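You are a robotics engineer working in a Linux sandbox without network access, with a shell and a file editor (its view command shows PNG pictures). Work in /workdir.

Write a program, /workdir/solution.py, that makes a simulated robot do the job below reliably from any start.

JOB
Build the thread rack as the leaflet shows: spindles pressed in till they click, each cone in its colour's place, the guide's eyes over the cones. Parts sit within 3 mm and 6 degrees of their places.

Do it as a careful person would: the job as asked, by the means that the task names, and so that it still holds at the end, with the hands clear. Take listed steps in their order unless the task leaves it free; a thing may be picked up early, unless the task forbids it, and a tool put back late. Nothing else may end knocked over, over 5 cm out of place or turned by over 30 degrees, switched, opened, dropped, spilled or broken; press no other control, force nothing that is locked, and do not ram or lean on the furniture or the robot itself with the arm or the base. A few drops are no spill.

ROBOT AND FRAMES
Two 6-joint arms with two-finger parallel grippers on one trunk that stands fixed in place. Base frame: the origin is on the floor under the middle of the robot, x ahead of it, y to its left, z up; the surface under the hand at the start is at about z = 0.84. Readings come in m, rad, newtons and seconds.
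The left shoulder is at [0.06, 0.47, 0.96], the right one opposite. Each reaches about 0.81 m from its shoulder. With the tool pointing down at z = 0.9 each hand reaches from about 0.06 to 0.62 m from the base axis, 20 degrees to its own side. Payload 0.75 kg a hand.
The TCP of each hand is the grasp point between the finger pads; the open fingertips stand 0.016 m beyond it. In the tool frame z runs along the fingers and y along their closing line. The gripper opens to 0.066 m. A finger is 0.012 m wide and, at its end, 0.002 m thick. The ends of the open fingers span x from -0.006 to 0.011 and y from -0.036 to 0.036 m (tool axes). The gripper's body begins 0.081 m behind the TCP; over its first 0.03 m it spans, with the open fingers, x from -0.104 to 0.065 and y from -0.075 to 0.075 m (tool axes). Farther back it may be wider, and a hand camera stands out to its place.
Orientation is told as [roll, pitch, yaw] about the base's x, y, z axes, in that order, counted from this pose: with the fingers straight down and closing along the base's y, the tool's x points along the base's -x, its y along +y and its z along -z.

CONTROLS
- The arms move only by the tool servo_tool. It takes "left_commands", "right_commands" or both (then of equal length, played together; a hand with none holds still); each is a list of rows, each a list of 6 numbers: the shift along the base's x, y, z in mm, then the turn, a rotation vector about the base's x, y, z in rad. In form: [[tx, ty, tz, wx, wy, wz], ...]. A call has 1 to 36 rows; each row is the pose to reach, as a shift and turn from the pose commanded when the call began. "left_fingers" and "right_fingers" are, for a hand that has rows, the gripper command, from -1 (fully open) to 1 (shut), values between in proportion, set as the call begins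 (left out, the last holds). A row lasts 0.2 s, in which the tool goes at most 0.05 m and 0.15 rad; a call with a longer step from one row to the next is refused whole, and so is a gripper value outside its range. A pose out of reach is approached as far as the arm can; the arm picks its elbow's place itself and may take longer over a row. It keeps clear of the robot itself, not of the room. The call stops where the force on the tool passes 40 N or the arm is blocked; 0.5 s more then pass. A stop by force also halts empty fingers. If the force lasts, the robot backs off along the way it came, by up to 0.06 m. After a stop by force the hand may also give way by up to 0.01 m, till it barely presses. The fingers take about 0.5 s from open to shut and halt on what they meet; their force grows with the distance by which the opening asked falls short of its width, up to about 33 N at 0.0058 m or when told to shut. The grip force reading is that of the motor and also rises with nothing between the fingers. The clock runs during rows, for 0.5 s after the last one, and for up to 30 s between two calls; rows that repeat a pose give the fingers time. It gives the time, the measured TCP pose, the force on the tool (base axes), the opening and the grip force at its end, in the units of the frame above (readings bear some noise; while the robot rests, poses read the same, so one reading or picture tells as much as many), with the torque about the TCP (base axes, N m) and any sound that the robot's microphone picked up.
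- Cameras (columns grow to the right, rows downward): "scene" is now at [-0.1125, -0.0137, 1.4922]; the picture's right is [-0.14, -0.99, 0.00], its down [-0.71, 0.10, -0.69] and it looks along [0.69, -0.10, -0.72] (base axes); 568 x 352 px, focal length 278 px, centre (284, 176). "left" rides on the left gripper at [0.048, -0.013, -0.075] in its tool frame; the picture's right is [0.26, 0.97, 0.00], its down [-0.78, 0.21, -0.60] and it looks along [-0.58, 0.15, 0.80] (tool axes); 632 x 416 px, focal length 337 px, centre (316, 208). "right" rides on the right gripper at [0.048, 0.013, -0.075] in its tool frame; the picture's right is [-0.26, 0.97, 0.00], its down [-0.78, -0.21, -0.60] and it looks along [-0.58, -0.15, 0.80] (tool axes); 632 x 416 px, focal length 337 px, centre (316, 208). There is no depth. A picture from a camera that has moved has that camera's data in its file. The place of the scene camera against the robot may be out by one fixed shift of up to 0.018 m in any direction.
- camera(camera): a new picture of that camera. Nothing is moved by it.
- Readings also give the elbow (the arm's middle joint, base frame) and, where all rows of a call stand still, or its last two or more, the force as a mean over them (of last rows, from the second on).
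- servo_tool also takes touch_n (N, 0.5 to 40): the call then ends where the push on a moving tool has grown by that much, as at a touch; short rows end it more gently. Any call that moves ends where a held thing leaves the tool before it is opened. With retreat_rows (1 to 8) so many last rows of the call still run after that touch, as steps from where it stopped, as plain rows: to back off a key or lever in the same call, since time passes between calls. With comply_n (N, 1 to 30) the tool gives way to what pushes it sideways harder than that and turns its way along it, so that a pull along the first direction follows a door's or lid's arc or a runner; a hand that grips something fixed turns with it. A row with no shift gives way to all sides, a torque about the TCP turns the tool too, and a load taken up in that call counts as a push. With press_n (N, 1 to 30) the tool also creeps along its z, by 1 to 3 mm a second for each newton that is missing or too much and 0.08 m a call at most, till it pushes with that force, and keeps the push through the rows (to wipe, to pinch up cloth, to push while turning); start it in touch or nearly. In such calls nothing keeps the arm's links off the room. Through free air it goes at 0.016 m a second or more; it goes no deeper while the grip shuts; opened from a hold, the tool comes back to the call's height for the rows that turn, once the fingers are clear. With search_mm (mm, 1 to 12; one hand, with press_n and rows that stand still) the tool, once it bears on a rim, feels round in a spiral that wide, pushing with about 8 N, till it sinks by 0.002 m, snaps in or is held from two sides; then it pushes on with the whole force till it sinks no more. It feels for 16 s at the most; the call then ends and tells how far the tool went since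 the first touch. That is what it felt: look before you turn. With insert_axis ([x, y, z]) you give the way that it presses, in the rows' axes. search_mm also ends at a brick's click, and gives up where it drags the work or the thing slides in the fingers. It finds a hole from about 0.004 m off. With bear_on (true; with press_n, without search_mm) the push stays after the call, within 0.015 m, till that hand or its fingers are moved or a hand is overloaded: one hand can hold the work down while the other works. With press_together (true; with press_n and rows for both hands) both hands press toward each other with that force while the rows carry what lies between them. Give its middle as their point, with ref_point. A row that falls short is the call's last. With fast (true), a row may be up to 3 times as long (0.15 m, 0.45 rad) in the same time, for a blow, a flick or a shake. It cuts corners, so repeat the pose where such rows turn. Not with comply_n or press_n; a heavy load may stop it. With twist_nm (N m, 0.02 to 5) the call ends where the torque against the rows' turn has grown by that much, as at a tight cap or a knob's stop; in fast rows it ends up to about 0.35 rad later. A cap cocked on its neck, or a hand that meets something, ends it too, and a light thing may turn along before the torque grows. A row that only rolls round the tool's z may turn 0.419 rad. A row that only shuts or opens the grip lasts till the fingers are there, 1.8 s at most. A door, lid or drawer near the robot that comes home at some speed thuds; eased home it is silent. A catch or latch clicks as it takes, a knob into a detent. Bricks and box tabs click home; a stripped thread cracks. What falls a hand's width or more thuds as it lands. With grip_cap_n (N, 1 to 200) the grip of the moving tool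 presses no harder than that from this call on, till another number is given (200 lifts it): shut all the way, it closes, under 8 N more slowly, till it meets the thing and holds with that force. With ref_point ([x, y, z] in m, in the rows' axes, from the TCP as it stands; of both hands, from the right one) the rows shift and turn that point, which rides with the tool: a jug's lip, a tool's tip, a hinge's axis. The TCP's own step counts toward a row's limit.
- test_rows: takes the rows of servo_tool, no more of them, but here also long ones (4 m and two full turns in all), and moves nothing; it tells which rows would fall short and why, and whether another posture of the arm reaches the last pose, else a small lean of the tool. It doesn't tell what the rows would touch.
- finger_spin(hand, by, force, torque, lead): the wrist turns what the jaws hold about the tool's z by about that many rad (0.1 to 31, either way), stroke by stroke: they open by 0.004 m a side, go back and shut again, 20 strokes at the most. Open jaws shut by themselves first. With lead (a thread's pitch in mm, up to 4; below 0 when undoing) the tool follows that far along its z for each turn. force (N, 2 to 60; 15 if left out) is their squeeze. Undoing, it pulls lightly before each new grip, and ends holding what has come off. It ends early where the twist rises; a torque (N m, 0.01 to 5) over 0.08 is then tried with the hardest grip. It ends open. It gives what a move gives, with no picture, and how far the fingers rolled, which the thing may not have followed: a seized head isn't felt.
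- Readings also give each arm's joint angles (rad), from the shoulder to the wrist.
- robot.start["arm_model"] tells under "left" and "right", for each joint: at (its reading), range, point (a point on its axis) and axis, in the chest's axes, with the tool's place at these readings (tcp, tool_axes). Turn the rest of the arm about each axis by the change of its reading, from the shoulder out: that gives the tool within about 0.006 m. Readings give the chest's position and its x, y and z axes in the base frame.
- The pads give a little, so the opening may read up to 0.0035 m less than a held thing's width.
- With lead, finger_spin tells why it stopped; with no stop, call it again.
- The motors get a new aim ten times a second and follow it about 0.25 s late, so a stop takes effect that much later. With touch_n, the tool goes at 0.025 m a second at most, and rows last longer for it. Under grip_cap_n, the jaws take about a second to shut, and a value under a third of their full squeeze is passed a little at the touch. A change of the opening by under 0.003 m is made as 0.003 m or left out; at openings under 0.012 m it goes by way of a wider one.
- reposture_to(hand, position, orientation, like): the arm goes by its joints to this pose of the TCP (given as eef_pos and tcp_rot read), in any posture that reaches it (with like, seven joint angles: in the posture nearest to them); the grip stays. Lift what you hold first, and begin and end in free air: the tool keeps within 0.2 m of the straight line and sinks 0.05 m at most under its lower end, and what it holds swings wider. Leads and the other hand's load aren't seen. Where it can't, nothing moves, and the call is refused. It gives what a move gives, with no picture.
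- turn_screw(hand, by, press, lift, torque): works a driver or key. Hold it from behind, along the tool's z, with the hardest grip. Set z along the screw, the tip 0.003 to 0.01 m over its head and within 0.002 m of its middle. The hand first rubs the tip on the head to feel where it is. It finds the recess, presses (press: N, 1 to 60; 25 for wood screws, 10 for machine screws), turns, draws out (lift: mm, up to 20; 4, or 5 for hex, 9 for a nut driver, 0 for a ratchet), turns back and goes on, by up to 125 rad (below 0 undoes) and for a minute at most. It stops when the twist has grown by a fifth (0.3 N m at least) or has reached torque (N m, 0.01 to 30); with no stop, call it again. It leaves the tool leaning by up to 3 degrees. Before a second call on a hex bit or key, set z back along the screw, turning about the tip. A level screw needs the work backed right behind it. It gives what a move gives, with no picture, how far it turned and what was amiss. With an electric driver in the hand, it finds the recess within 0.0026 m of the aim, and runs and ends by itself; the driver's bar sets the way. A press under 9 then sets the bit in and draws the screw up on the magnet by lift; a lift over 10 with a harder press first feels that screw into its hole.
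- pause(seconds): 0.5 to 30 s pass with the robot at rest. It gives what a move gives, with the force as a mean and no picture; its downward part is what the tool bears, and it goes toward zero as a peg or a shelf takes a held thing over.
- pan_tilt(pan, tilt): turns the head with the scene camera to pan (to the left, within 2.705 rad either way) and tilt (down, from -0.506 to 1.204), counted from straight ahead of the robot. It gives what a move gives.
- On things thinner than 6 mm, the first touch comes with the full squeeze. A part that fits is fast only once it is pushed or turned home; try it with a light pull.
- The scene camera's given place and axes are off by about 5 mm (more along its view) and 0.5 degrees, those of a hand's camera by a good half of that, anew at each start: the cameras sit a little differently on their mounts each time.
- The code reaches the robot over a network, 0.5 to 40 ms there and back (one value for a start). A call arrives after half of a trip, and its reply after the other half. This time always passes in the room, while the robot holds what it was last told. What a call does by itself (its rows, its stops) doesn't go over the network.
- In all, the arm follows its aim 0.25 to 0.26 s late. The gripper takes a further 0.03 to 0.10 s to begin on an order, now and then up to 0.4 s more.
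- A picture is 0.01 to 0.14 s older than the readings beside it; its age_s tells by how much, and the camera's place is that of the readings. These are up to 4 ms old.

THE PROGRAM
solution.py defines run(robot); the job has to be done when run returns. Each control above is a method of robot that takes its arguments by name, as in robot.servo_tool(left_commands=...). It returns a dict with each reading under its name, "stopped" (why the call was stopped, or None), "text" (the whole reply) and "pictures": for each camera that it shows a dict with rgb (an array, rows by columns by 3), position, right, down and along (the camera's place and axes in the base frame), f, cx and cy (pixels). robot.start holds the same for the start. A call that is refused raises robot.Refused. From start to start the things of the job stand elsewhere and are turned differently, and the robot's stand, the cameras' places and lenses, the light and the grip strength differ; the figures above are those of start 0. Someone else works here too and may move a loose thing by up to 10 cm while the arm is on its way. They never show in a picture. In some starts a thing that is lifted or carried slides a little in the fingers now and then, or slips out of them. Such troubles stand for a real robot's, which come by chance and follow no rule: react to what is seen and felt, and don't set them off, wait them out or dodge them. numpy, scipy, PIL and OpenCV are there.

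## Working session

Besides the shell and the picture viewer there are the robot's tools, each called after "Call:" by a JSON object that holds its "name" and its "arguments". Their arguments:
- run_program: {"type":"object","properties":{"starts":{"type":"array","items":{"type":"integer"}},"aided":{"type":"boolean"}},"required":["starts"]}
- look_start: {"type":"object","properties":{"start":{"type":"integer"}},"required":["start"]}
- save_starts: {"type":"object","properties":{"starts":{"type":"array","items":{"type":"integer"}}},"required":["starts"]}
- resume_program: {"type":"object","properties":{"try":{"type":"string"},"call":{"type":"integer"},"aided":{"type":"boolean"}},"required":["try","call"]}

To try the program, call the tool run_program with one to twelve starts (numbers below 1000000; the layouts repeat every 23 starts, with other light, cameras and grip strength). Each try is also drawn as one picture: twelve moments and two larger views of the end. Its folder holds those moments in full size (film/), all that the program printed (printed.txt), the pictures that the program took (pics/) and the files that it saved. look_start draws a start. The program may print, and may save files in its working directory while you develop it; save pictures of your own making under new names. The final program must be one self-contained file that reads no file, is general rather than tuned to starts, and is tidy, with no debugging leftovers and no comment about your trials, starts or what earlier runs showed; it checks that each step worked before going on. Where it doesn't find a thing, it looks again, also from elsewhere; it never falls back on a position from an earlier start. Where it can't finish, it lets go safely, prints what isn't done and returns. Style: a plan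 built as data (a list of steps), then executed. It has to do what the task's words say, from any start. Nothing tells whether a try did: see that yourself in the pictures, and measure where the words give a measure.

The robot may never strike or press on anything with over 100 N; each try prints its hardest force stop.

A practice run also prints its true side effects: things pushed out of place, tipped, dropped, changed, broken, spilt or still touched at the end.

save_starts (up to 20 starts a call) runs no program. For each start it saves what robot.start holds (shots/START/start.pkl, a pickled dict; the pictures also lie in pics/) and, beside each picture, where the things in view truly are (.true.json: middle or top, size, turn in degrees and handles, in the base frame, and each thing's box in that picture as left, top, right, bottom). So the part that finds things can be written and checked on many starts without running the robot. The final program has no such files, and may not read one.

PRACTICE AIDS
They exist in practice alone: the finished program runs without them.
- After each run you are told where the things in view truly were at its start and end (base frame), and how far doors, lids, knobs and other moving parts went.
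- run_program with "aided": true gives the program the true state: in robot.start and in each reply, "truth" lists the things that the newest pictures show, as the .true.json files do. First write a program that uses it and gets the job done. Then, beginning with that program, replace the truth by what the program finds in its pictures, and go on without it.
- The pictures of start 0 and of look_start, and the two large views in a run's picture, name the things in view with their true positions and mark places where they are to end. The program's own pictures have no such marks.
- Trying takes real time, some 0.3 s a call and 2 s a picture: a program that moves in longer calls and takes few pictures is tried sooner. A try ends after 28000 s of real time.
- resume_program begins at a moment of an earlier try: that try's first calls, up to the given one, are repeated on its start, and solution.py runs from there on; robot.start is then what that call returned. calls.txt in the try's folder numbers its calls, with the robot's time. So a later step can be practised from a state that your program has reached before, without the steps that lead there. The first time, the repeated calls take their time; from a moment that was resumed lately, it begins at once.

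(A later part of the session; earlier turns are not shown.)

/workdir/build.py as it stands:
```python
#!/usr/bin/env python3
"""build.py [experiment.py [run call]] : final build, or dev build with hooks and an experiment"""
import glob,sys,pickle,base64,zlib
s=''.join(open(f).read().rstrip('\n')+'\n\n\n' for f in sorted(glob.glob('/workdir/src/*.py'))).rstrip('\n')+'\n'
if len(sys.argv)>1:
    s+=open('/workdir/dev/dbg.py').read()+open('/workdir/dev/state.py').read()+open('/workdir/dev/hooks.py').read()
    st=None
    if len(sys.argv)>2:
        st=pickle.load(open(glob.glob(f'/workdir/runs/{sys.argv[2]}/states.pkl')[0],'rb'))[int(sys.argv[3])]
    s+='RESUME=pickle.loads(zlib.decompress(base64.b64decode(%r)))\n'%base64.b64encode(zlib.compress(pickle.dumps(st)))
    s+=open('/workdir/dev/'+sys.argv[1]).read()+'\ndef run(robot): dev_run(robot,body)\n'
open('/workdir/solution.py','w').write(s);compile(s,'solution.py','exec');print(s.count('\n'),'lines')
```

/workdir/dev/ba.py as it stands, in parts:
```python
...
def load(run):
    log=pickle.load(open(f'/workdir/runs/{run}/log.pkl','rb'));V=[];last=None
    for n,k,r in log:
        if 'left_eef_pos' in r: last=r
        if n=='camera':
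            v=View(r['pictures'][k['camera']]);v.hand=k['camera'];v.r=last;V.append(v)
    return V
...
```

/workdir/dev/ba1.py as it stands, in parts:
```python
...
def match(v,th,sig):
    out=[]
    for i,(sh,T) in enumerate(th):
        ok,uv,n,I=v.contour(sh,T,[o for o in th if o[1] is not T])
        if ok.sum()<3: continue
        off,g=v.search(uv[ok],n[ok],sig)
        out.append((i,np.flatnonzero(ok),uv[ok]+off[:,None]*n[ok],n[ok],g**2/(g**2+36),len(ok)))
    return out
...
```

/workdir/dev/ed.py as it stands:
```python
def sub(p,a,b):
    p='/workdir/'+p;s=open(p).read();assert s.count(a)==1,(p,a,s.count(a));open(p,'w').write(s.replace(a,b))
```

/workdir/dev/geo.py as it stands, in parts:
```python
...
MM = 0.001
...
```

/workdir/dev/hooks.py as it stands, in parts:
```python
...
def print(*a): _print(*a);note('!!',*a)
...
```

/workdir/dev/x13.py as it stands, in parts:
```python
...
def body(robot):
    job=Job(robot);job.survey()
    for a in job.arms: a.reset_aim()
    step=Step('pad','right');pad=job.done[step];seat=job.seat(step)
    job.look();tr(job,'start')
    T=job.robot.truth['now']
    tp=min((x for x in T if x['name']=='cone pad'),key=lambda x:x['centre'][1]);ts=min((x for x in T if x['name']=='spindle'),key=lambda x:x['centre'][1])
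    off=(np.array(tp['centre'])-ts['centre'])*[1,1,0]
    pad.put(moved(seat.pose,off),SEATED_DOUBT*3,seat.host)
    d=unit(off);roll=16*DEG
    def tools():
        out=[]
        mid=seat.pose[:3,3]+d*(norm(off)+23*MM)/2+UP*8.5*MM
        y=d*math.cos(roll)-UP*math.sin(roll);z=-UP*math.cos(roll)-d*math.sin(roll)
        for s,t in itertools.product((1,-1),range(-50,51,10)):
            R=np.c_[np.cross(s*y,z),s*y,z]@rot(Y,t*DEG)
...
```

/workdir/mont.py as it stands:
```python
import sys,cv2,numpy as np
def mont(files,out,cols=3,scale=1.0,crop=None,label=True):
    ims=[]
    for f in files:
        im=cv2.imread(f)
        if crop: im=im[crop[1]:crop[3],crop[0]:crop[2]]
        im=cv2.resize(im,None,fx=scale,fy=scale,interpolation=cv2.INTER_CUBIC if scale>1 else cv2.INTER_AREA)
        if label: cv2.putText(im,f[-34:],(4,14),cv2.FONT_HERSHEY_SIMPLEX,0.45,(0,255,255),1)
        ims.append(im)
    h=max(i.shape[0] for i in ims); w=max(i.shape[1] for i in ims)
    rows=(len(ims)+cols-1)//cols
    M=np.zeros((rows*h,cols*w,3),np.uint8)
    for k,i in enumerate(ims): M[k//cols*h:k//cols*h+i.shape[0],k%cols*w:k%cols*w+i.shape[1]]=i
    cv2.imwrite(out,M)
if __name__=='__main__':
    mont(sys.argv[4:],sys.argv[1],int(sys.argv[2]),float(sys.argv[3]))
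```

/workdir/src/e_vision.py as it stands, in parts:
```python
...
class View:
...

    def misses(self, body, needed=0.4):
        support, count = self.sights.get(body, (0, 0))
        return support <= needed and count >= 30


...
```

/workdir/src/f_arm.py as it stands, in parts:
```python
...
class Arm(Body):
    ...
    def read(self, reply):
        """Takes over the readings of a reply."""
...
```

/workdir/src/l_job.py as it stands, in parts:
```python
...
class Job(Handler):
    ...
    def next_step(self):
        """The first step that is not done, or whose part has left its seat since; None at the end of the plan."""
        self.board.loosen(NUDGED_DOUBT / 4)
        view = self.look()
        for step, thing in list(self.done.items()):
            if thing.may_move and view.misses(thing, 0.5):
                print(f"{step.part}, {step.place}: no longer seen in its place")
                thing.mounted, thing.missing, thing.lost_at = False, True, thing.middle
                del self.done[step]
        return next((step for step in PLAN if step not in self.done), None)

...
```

View /workdir/v/m.png

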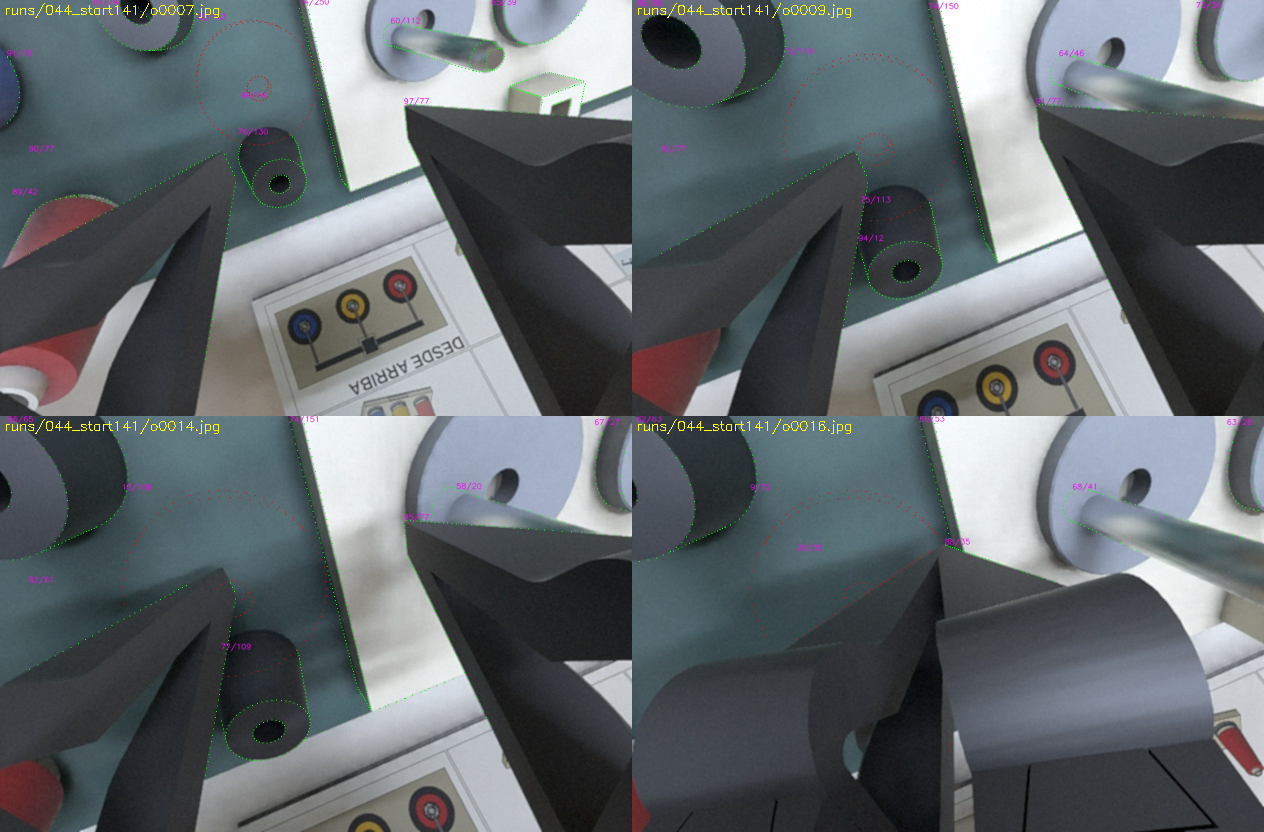

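```bash
cd /workdir && python3 - <<'EOF'
s=open('dev/x13.py').read()
s=s.replace("off=(np.array(tp['centre'])-ts['centre'])*[1,1,0]","off=np.array([-3,14,0])*MM")
open('dev/x13.py','w').write(s)
EOF
./build.py x13.py 043_start141 358
```

```text
2625 lines
```

Call:
{"name": "resume_program", "arguments": {"try": "043_start141", "call": 358, "aided": true}}

```text
start 141: the program ran to its end; ended at 873 s after 26 calls; force stops 0; side effects: none; picture: runs/045_start141/film.png
truly, at the start (base frame, m): cone pad middle [0.355, 0.223, 0.854], turned 38.0 degrees; cone holder middle [0.412, -0.193, 0.869], turned -27.0 degrees; cone pad middle [0.5, 0.364, 0.844], turned 81.0 degrees; cone holder middle [0.51, -0.23, 0.869], turned -90.0 degrees; cone pad middle [0.537, 0.227, 0.855], turned 118.0 degrees; cone holder middle [0.601, -0.204, 0.869], turned 25.0 degrees; cone of thread middle [0.605, -0.32, 0.904], turned -90.0 degrees; cone of thread middle [0.387, -0.379, 0.904], turned -42.0 degrees; cone of thread middle [0.51, -0.32, 0.904], turned -90.0 degrees; square mast middle [0.56, 0.285, 0.951], turned -90.0 degrees; thread guide middle [0.424, -0.04, 0.862], turned -90.0 degrees; spindle middle [0.415, 0.14, 0.896], turned -90.0 degrees; spindle middle [0.51, 0.14, 0.896], turned -90.0 degrees; spindle middle [0.605, 0.14, 0.896], turned -90.0 degrees; thread kit board middle [0.51, -0.04, 0.86], turned -90.0 degrees; thread rack base middle [0.575, -0.04, 0.873], turned -90.0 degrees
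truly, at the end (base frame, m): cone pad middle [0.557, -0.114, 0.874], turned 37.0 degrees; cone holder middle [0.412, -0.193, 0.869], turned -27.0 degrees; cone pad middle [0.556, -0.044, 0.873], turned 173.0 degrees; cone holder middle [0.51, -0.23, 0.869], turned -90.0 degrees; cone pad middle [0.554, 0.04, 0.873], turned 0.0 degrees; cone holder middle [0.601, -0.204, 0.869], turned 25.0 degrees; cone of thread middle [0.605, -0.32, 0.904], turned -90.0 degrees; cone of thread middle [0.387, -0.379, 0.904], turned -42.0 degrees; cone of thread middle [0.51, -0.32, 0.904], turned -90.0 degrees; square mast middle [0.56, 0.285, 0.951], turned -90.0 degrees; thread guide middle [0.424, -0.04, 0.862], turned -90.0 degrees; spindle middle [0.559, -0.129, 0.9], turned -133.0 degrees; spindle middle [0.556, -0.044, 0.899], turned 168.0 degrees; spindle middle [0.554, 0.041, 0.899], turned -171.0 degrees; thread kit board middle [0.51, -0.04, 0.86], turned -90.0 degrees; thread rack base middle [0.578, -0.044, 0.873], turned -89.0 degrees
start [(' pad', [555, -112, 874], 1), ('ndle', [553, -123, 899], 0), ('base', [575, -38, 873], 0)] ['']
best 0.09631491931641234 19 right
above [(' pad', [550, -110, 874], 0), ('ndle', [553, -123, 899], 0), ('base', [575, -38, 873], 0)] ['']
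True
down [(' pad', [551, -110, 874], 0), ('ndle', [554, -124, 899], 0), ('base', [576, -38, 873], 0)] ['']
w 0.0 [-2.9  0.6  2.4]
shut [(' pad', [555, -114, 873], 0), ('ndle', [558, -129, 899], 0), ('base', [578, -43, 873], 0)] ['']
w 0.0 [-2.1  0.8  2.1]
shut [(' pad', [555, -114, 873], 0), ('ndle', [558, -129, 899], 0), ('base', [578, -43, 873], 0)] ['']
w 0.0 [-0.2 -1.   1.2]
shut [(' pad', [555, -114, 874], 0), ('ndle', [558, -128, 899], 0), ('base', [578, -43, 873], 0)] ['']
w 0.0 [-2.5  2.3  5.5]
shut [(' pad', [555, -114, 874], 0), ('ndle', [558, -128, 899], 0), ('base', [578, -43, 873], 0)] ['']
left [(' pad', [557, -114, 874], 2), ('ndle', [559, -129, 900], 0), ('base', [578, -44, 873], 0)] ['']
later [(' pad', [557, -114, 874], 2), ('ndle', [559, -129, 900], 0), ('base', [578, -44, 873], 0)] ['']
calls 27 pics 10 t 873.2 real 418
```

```bash
cd /workdir && grep "step\|look" runs/045_start141/detail.txt | cut -c1-150 | head -14; python3 -c "
from mont import mont
import glob
f=sorted(glob.glob('runs/045_start141/o0*.jpg'))
mont(f[1:5],'v/m.png',2,.5)"
```

```text
#3 look head 1.2s boa97/105 bas92/117[4 -4 0] red88/84[4 -4 0] blu88/87[4 -3 0] pad85/36[4 -3 1] pad49/17[2 -14 -1] pad94/43[5 -3 1] hol91/17[4 -3 0] 
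#5 look right 15.1s bas76/101[5 -4 0] red80/15[4 -3 0] pad87/109[4 -3 0] pad82/134[5 -3 1] pad76/47[5 -3 1] hol95/106[4 -3 0] hol94/37[5 -3 0] spi69/5
#7 look right 14.4s bas84/34[5 -4 0] pad77/95[4 -3 0] pad64/102[5 -3 0] hol94/26[4 -3 0] hol85/41[5 -3 0] spi63/85[4 -4 0] spi75/53[5 -3 0] gui47/80[5
      step r z 902.1 miss [ 2.8 -4.2 -0.1] F [-9.9 -7.   0. ] w 53.6
      step r z 898.6 miss [ 4.7 -5.4  0.2] F [-10.1  -5.8   1.7] w 53.5
      step r z 895.1 miss [ 6.8 -6.7  0.6] F [-10.4  -5.6   0.3] w 53.5
      step r z 891.7 miss [  7.2 -10.3  -1.2] F [-9.5 -4.7  0.4] w 53.5
      step r z 888.2 miss [  7.4 -11.8  -2.2] F [-9.2 -5.6  0.9] w 53.3
#13 look right 11.4s bas72/29[4 -4 0] pad78/75[4 -3 0] pad55/96[4 -3 0] hol90/14[5 -3 0] spi26/50[3 -2 0] spi79/47[4 -3 0] gui40/82[5 -3 0] fin94/77 f
#15 look right 1.7s bas93/19[2 1 0] pad78/108[2 2 0] pad67/73[1 1 1] spi54/61[-1 3 0] spi79/53[2 2 0] fin91/36 fin30/37 
#17 look right 2.3s bas89/17[2 2 0] pad71/107[1 2 0] pad67/73[1 1 1] spi45/67[-1 3 0] spi70/53[2 2 0] fin92/36 fin29/37 
#19 look right 2.1s bas91/14[2 2 0] pad67/86[1 2 0] pad76/46[1 2 -1] spi55/104[-1 2 0] spi71/43[2 2 0] fin90/36 fin32/37 
#21 look right 2.0s bas90/14[2 2 0] pad76/86[1 2 0] pad80/44[1 2 -1] spi58/104[-1 2 0] spi78/44[2 2 0] fin90/36 fin33/37 
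#24 look right 13.9s bas92/109[5 -3 0] red82/28[4 -3 0] pad88/110[5 -4 1] pad84/118[5 -4 1] pad76/49[5 -3 0] hol92/152[4 -3 0] hol98/47[5 -3 0] spi61/
```

View /workdir/v/m.png

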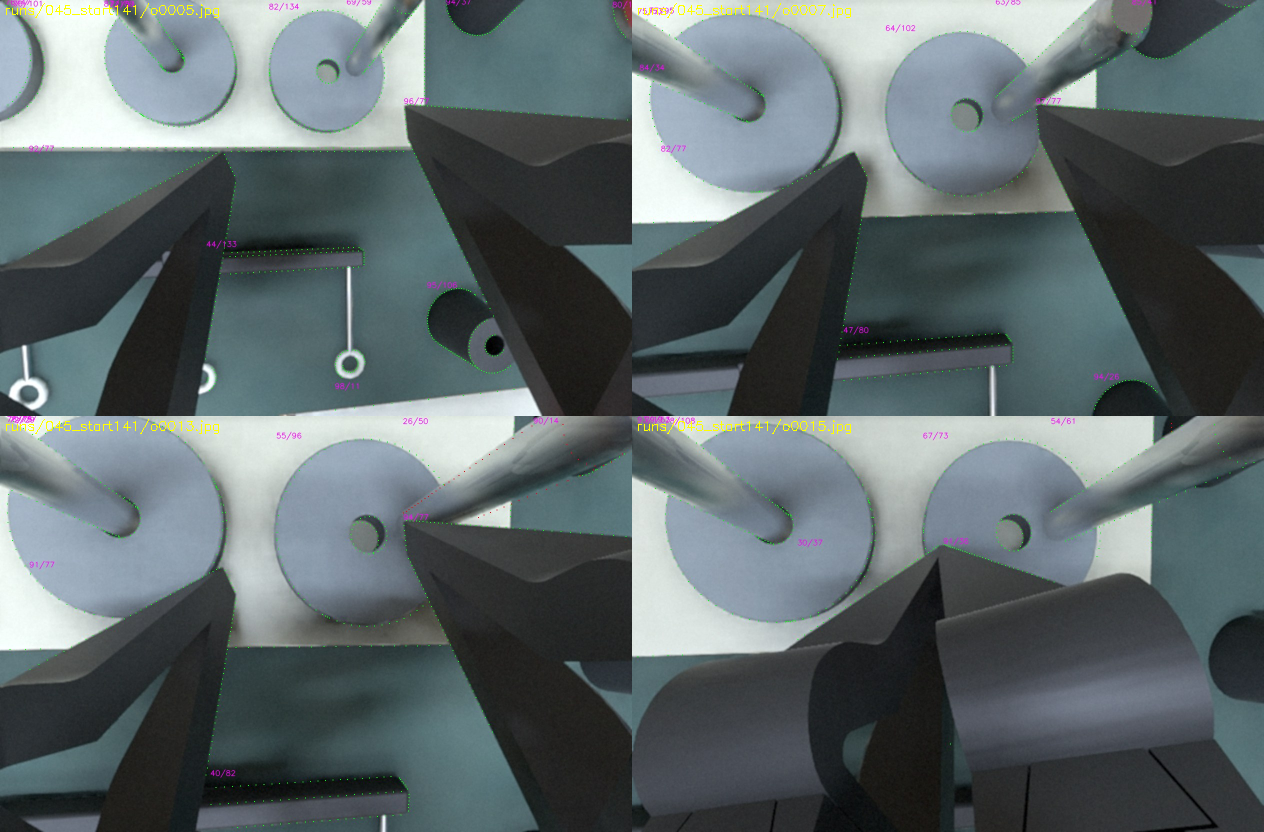

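```bash
cd /workdir && cat > dev/mounted.py <<'EOF'
import pickle,glob,re,collections,numpy as np,sys
names=['head','board','base','red','yel','blu']+['pad']*3+['hol']*3+['spi']*3+['gui','mas']
rows=[]
for d in sorted(glob.glob('/workdir/runs/034_*')+glob.glob('/workdir/runs/036_*')+glob.glob('/workdir/runs/043_*')):
    L=pickle.load(open(d+'/looks.pkl','rb'))
    for l in open(d+'/detail.txt'):
        m=re.match(r'#(\d+) look (\w+)',l)
        if not m or int(m[1]) not in L: continue
        b=L[int(m[1])][1]['b']
        items=re.findall(r' (red|yel|blu|pad|hol|spi|gui|mas)(\d+)/(\d+)(\[[^]]*\])?',l)
        for k in set(i[0] for i in items):
            idx=[i for i,n in enumerate(names) if n==k]
            st=[(b[i][2][2],b[i][2][3]) for i in idx]
            if any(a and mv for a,mv in st):
                allm=all(a and mv for a,mv in st)
                for it in items:
                    if it[0]==k: rows.append((d.split('/')[-1],int(m[1]),m[2]=='head',k,int(it[1]),int(it[2]),it[3],allm))
for head in (1,0):
    for lo,hi in((12,15),(15,20),(20,30),(30,60),(60,999)):
        r=[x for x in rows if x[2]==head and lo<=x[5]<hi]
        bad=[x for x in r if x[4]<=(50 if head else 40)]
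        print('head' if head else 'hand',lo,hi,len(r),len(bad),dict(collections.Counter((x[0][1:3]+x[0][9:],x[3]) for x in bad)))
EOF
python3 dev/mounted.py
```

```text
head 12 15 46 0 {}
head 15 20 44 1 {('43141', 'pad'): 1}
head 20 30 101 1 {('43136', 'mas'): 1}
head 30 60 451 2 {('3464', 'pad'): 2}
head 60 999 245 0 {}
hand 12 15 122 5 {('3680', 'mas'): 1, ('43128', 'hol'): 1, ('43141', 'pad'): 2, ('43141', 'hol'): 1}
hand 15 20 234 3 {('3464', 'pad'): 2, ('43128', 'hol'): 1}
hand 20 30 518 10 {('3464', 'pad'): 3, ('3466', 'pad'): 1, ('3680', 'mas'): 1, ('43141', 'pad'): 5}
hand 30 60 1375 6 {('3464', 'pad'): 2, ('3477', 'pad'): 1, ('43128', 'hol'): 1, ('43141', 'pad'): 2}
hand 60 999 6681 20 {('3464', 'pad'): 6, ('3477', 'pad'): 2, ('43123', 'pad'): 1, ('43128', 'hol'): 1, ('43134', 'hol'): 5, ('43141', 'pad'): 5}
```

```bash
cd /workdir && cat > /tmp/e6.py <<'EOF'
exec(open('/workdir/dev/ed.py').read())
sub('src/e_vision.py','''    def misses(self, body, needed=0.4):
        support, count = self.sights.get(body, (0, 0))
        return support <= needed and count >= 30''','''    def misses(self, body, needed=0.4, points=30):
        support, count = self.sights.get(body, (0, 0))
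        return support <= needed and count >= points''')
sub('src/l_job.py','view.misses(thing, 0.5):','view.misses(thing, 0.5, 15):')
EOF
python3 /tmp/e6.py; grep -n -B22 -A8 "reposture" runs/039_start123/calls.txt | tail -34 | cut -d' ' -f1-4 | tr '\n' ';'; echo; ls runs/039_start123/pics/*.png | sed 's/.*\///' | tr '\n' ' ' | cut -c1-1800; cat runs/039_start123/pics/028_scene.json
```

```text
12-12 44.3 s servo_tool;--;318-318 737.5 s servo_tool;319-319 739.4 s servo_tool;320-320 739.4 s camera;321-321 741.1 s camera;322-322 758.6 s camera;323-323 766.4 s servo_tool;324-324 766.4 s camera;325-325 768.6 s servo_tool;326-326 768.6 s camera;327-327 770.1 s servo_tool;328-328 770.9 s servo_tool;329-329 771.6 s servo_tool;330-330 772.3 s servo_tool;331-331 773.0 s servo_tool;332-332 773.7 s servo_tool;333-333 774.5 s servo_tool;334-334 776.0 s servo_tool;335-335 776.9 s servo_tool;336-336 777.6 s servo_tool;337-337 778.7 s servo_tool;338-338 778.7 s camera;339-339 782.4 s servo_tool;340:340 783.1 s reposture_to;341:341 783.8 s reposture_to;342-342 783.8 s camera;343-343 792.4 s servo_tool;344-344 796.5 s servo_tool;345-345 800.2 s servo_tool;346-346 804.6 s servo_tool;347-347 808.5 s servo_tool;348-348 808.5 s camera;349-349 810.9 s camera;
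000_left.png 000_right.png 000_scene.png 010_scene.png 014_left.png 017_left.png 019_left.png 022_right.png 024_right.png 027_right.png 028_scene.png 038_right.png 041_right.png 052_right.png 057_right.png 058_left.png 062_left.png 071_right.png 072_left.png 082_left.png 083_right.png 084_scene.png 088_left.png 091_left.png 099_left.png 108_left.png 109_right.png 113_right.png 122_left.png 123_right.png 135_right.png 136_left.png 137_scene.png 143_left.png 145_left.png 156_left.png 160_left.png 161_right.png 165_right.png 173_left.png 174_right.png 185_right.png 186_left.png 187_scene.png 191_left.png 193_left.png 202_left.png 206_left.png 214_left.png 221_right.png 223_right.png 236_right.png 243_right.png 244_left.png 249_left.png 263_right.png 264_left.png 277_left.png 278_right.png 279_scene.png 281_left.png 283_left.png 294_left.png 305_left.png 306_right.png 311_right.png 325_left.png 326_right.png 331_right.png 343_left.png 344_right.png 357_right.png 358_left.png 359_scene.png 361_left.png 363_left.png 375_left.png 379_scene.png 385_left.png 386_right.png 390_right.png 405_left.png 406_right.png 418_right.png 419_left.png 421_scene.png 426_left.png 428_left.png 436_left.png 441_left.png 442_right.png 447_right.png 459_left.png 460_right.png 472_right.png 473_left.png 474_scene.png 478_right.png 480_right.png 489_right.png 494_right.png 495_left.png 500_left.png 514_right.png 515_left.png 525_left.png 526_right.png 527_scene.png 529_right.png 531_right.png 543_right.png 549_right.png 550_left.png 555_left.png 568_right.png 569_left.png 580_left.png 581_right.png 582_scene.png 584_right.png 586_right.png 597_right.png 602_right.png 603_left.png 607_left.png 618_right.png 619_left.png 631_left.png 632_right.png 633_scene.png 636_right.png 638_right.png 650_right.pn
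{"position": [-0.1185, -0.0088, 1.4832], "right": [-0.0989, -0.9951, 0.0], "down": [-0.7792, 0.0775, -0.622], "along": [0.619, -0.0615, -0.783], "f": 273.7, "cx": 284.0, "cy": 176.0, "age_s": 0.05}
```

```bash
cd /workdir && awk '/== call.*pad right/{f=1} f{print} /== call.*pad left/{exit}' runs/043_start123/detail.txt | grep -v "^      step" | sed -E 's/ (boa|red|yel|blu|hol|gui|fin|mas|spi)[0-9]+\/[0-9]+(\[[^]]*\])?//g' | cut -c1-150
```

```text
== call 272 t=637 pad right [ 0.4  0.4 -0.5]
#273 look head 16.1s bas86/140[-6 5 0] pad93/33[-10  6  0] pad96/25[-5 5 0] 
  > plan_legs #273 0.5s pad L45/5(4.7)
#275 look left 4.8s pad7/141 LOST: pad
  > grasp #276 21.4s False pad w 65.9 F 0
  > plan_legs #276 5.1s pad L50/5(11.9)*
#279 look left 7.0s bas96/59[-7 6 0] pad91/36[-5 5 0] pad78/137[-9 7 -1] LOST: pad
#281 look left 7.0s bas99/19[-6 6 0] pad66/133[-9 7 -1] LOST: pad
  > grasp #289 48.3s True pad w 51.1 F 32
#293 look left 2.8s bas95/88[-6 6 0] pad88/63[-5 5 0] pad81/117[-8 7 0] LOST: pad
  > plan_legs #293 0.0s pad L50/5(3.4)*
!! pad, middle: the left arm has no free way
  > recover #296 5.3s 
#297 look head 2.7s bas90/181[-6 6 0] pad94/47[-12  6  1] pad95/50[-5 5 0] pad91/21[-8 7 -1] 
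  > plan_legs #297 0.0s pad L50/5(3.4)*
  > watch #303 36.1s right
#304 look left 1.7s bas91/91[-6 6 0] pad62/123[-9 6 1] 
  > refit_held 0mm/1deg [-9 6 1] 00mm0.72
#305 look right 10.2s bas89/424[-7 5 0] pad90/119[-5 5 1] pad86/74[-6 5 0] 
#308 look left 3.8s bas91/123[-7 5 0] pad70/124[-6 6 1] 
#309 look right 9.7s bas89/418[-7 5 0] pad96/18[-12  6  0] pad89/119[-5 5 1] pad85/77[-6 5 0] 
#322 look left 3.0s bas77/116[-7 5 0] pad70/117[-7 5 0] 
#323 look right 11.7s bas88/376[-7 6 0] pad94/49[-12  6  1] pad91/121[-5 5 1] pad91/73[-6 5 0] 
  > enter #323 166.8s rel [ 0.2  0.4 61.9] tilt [ 0.   0.1 -0. ] sd [0.2 0.2 0.2]
#331 look right 6.4s bas89/366[-7 6 0] pad91/65[-12  6  0] pad91/119[-5 5 0] pad91/99[-7 6 0] 
#332 look left 5.2s bas87/218[-7 6 0] pad91/24[-5 5 1] pad94/30[-7 6 0] 
  > leave_in_seat #332 18.4s 
== call 332 t=767 pad middle [-0.1  0.4 -0.4]
#333 look head 3.3s bas86/68[-7 6 0] pad95/51[-5 5 1] 
  > plan_legs #333 0.2s pad L35/5(1.3)
#336 look left 6.4s pad59/134[-11  6  0] 
#338 look left 8.2s pad51/109[-11  6  0] 
  > grasp #343 52.4s True pad w 51.1 F 33
#347 look left 2.0s pad71/98[-11  6  0] 
  > plan_legs #347 0.0s pad L34/5(0.6)
  > watch #352 7.9s right
#353 look left 26.0s bas94/332[-7 6 0] pad69/98[-7 5 0] pad81/96[-5 5 1] pad86/27[-7 6 0] 
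#354 look right 32.2s bas91/320[-7 5 0] pad81/75[-7 5 0] pad96/24[-6 5 1] pad92/122[-7 6 0] 
#358 look left 30.3s bas93/335[-7 5 0] pad65/100[-7 5 2] pad80/106[-6 5 1] pad80/29[-7 6 0] 
#359 look right 25.4s bas92/322[-7 5 0] pad84/83[-7 5 0] pad97/23[-6 5 1] pad91/118[-7 6 0] 
#370 look left 19.6s bas89/251[-7 5 0] pad49/81[-7 4 -3] pad76/87[-6 5 1] pad83/39[-7 6 0] 
  > refit_held 3mm/2deg [-7 5 1] 03mm0.78
#371 look right 74.6s bas92/313[-7 5 0] pad83/78[-7 4 1] pad96/23[-6 5 1] pad91/118[-7 6 0] 
  > enter #371 307.3s rel [-0.2 -0.8 60. ] tilt [-0.3 -0.3  0. ] sd [0.2 0.2 0.3]
#383 look right 2.8s bas91/302[-7 5 0] pad91/100[-8 5 1] pad97/23[-6 5 0] pad93/121[-7 6 0] 
#384 look left 35.1s bas84/148[-7 5 0] pad92/107[-8 6 0] pad82/45[-6 5 1] pad81/95[-7 6 0] 
  > leave_in_seat #384 54.3s 
== call 384 t=885 pad left [ 0.   0.4 -0.2]
```

```bash
cd /workdir; ls; ls bak; wc -l src/*.py; cat build.py
```

```text
bak
build.py
dev
lk.py
mont.py
ov.py
pics
runs
shots
solution.py
src
start0
v
zoom.py
solution039.py
src020
src024
src027
src029
src031
src031b
src031c
src033
src034
src036
src037
src039
   115 src/a_geo.py
   177 src/b_solids.py
   151 src/c_kit.py
    76 src/d_belief.py
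   353 src/e_vision.py
   199 src/f_arm.py
   170 src/g_cell.py
   416 src/h_lookout.py
   119 src/i_kinds.py
   211 src/j_planner.py
   307 src/k_handler.py
   145 src/l_job.py
  2439 total
#!/usr/bin/env python3
"""build.py [experiment.py [run call]] : final build, or dev build with hooks and an experiment"""
import glob,sys,pickle,base64,zlib
s=''.join(open(f).read().rstrip('\n')+'\n\n\n' for f in sorted(glob.glob('/workdir/src/*.py'))).rstrip('\n')+'\n'
if len(sys.argv)>1:
    s+=open('/workdir/dev/dbg.py').read()+open('/workdir/dev/state.py').read()+open('/workdir/dev/hooks.py').read()
    st=None
    if len(sys.argv)>2:
        st=pickle.load(open(glob.glob(f'/workdir/runs/{sys.argv[2]}/states.pkl')[0],'rb'))[int(sys.argv[3])]
    s+='RESUME=pickle.loads(zlib.decompress(base64.b64decode(%r)))\n'%base64.b64encode(zlib.compress(pickle.dumps(st)))
    s+=open('/workdir/dev/'+sys.argv[1]).read()+'\ndef run(robot): dev_run(robot,body)\n'
open('/workdir/solution.py','w').write(s);compile(s,'solution.py','exec');print(s.count('\n'),'lines')
```

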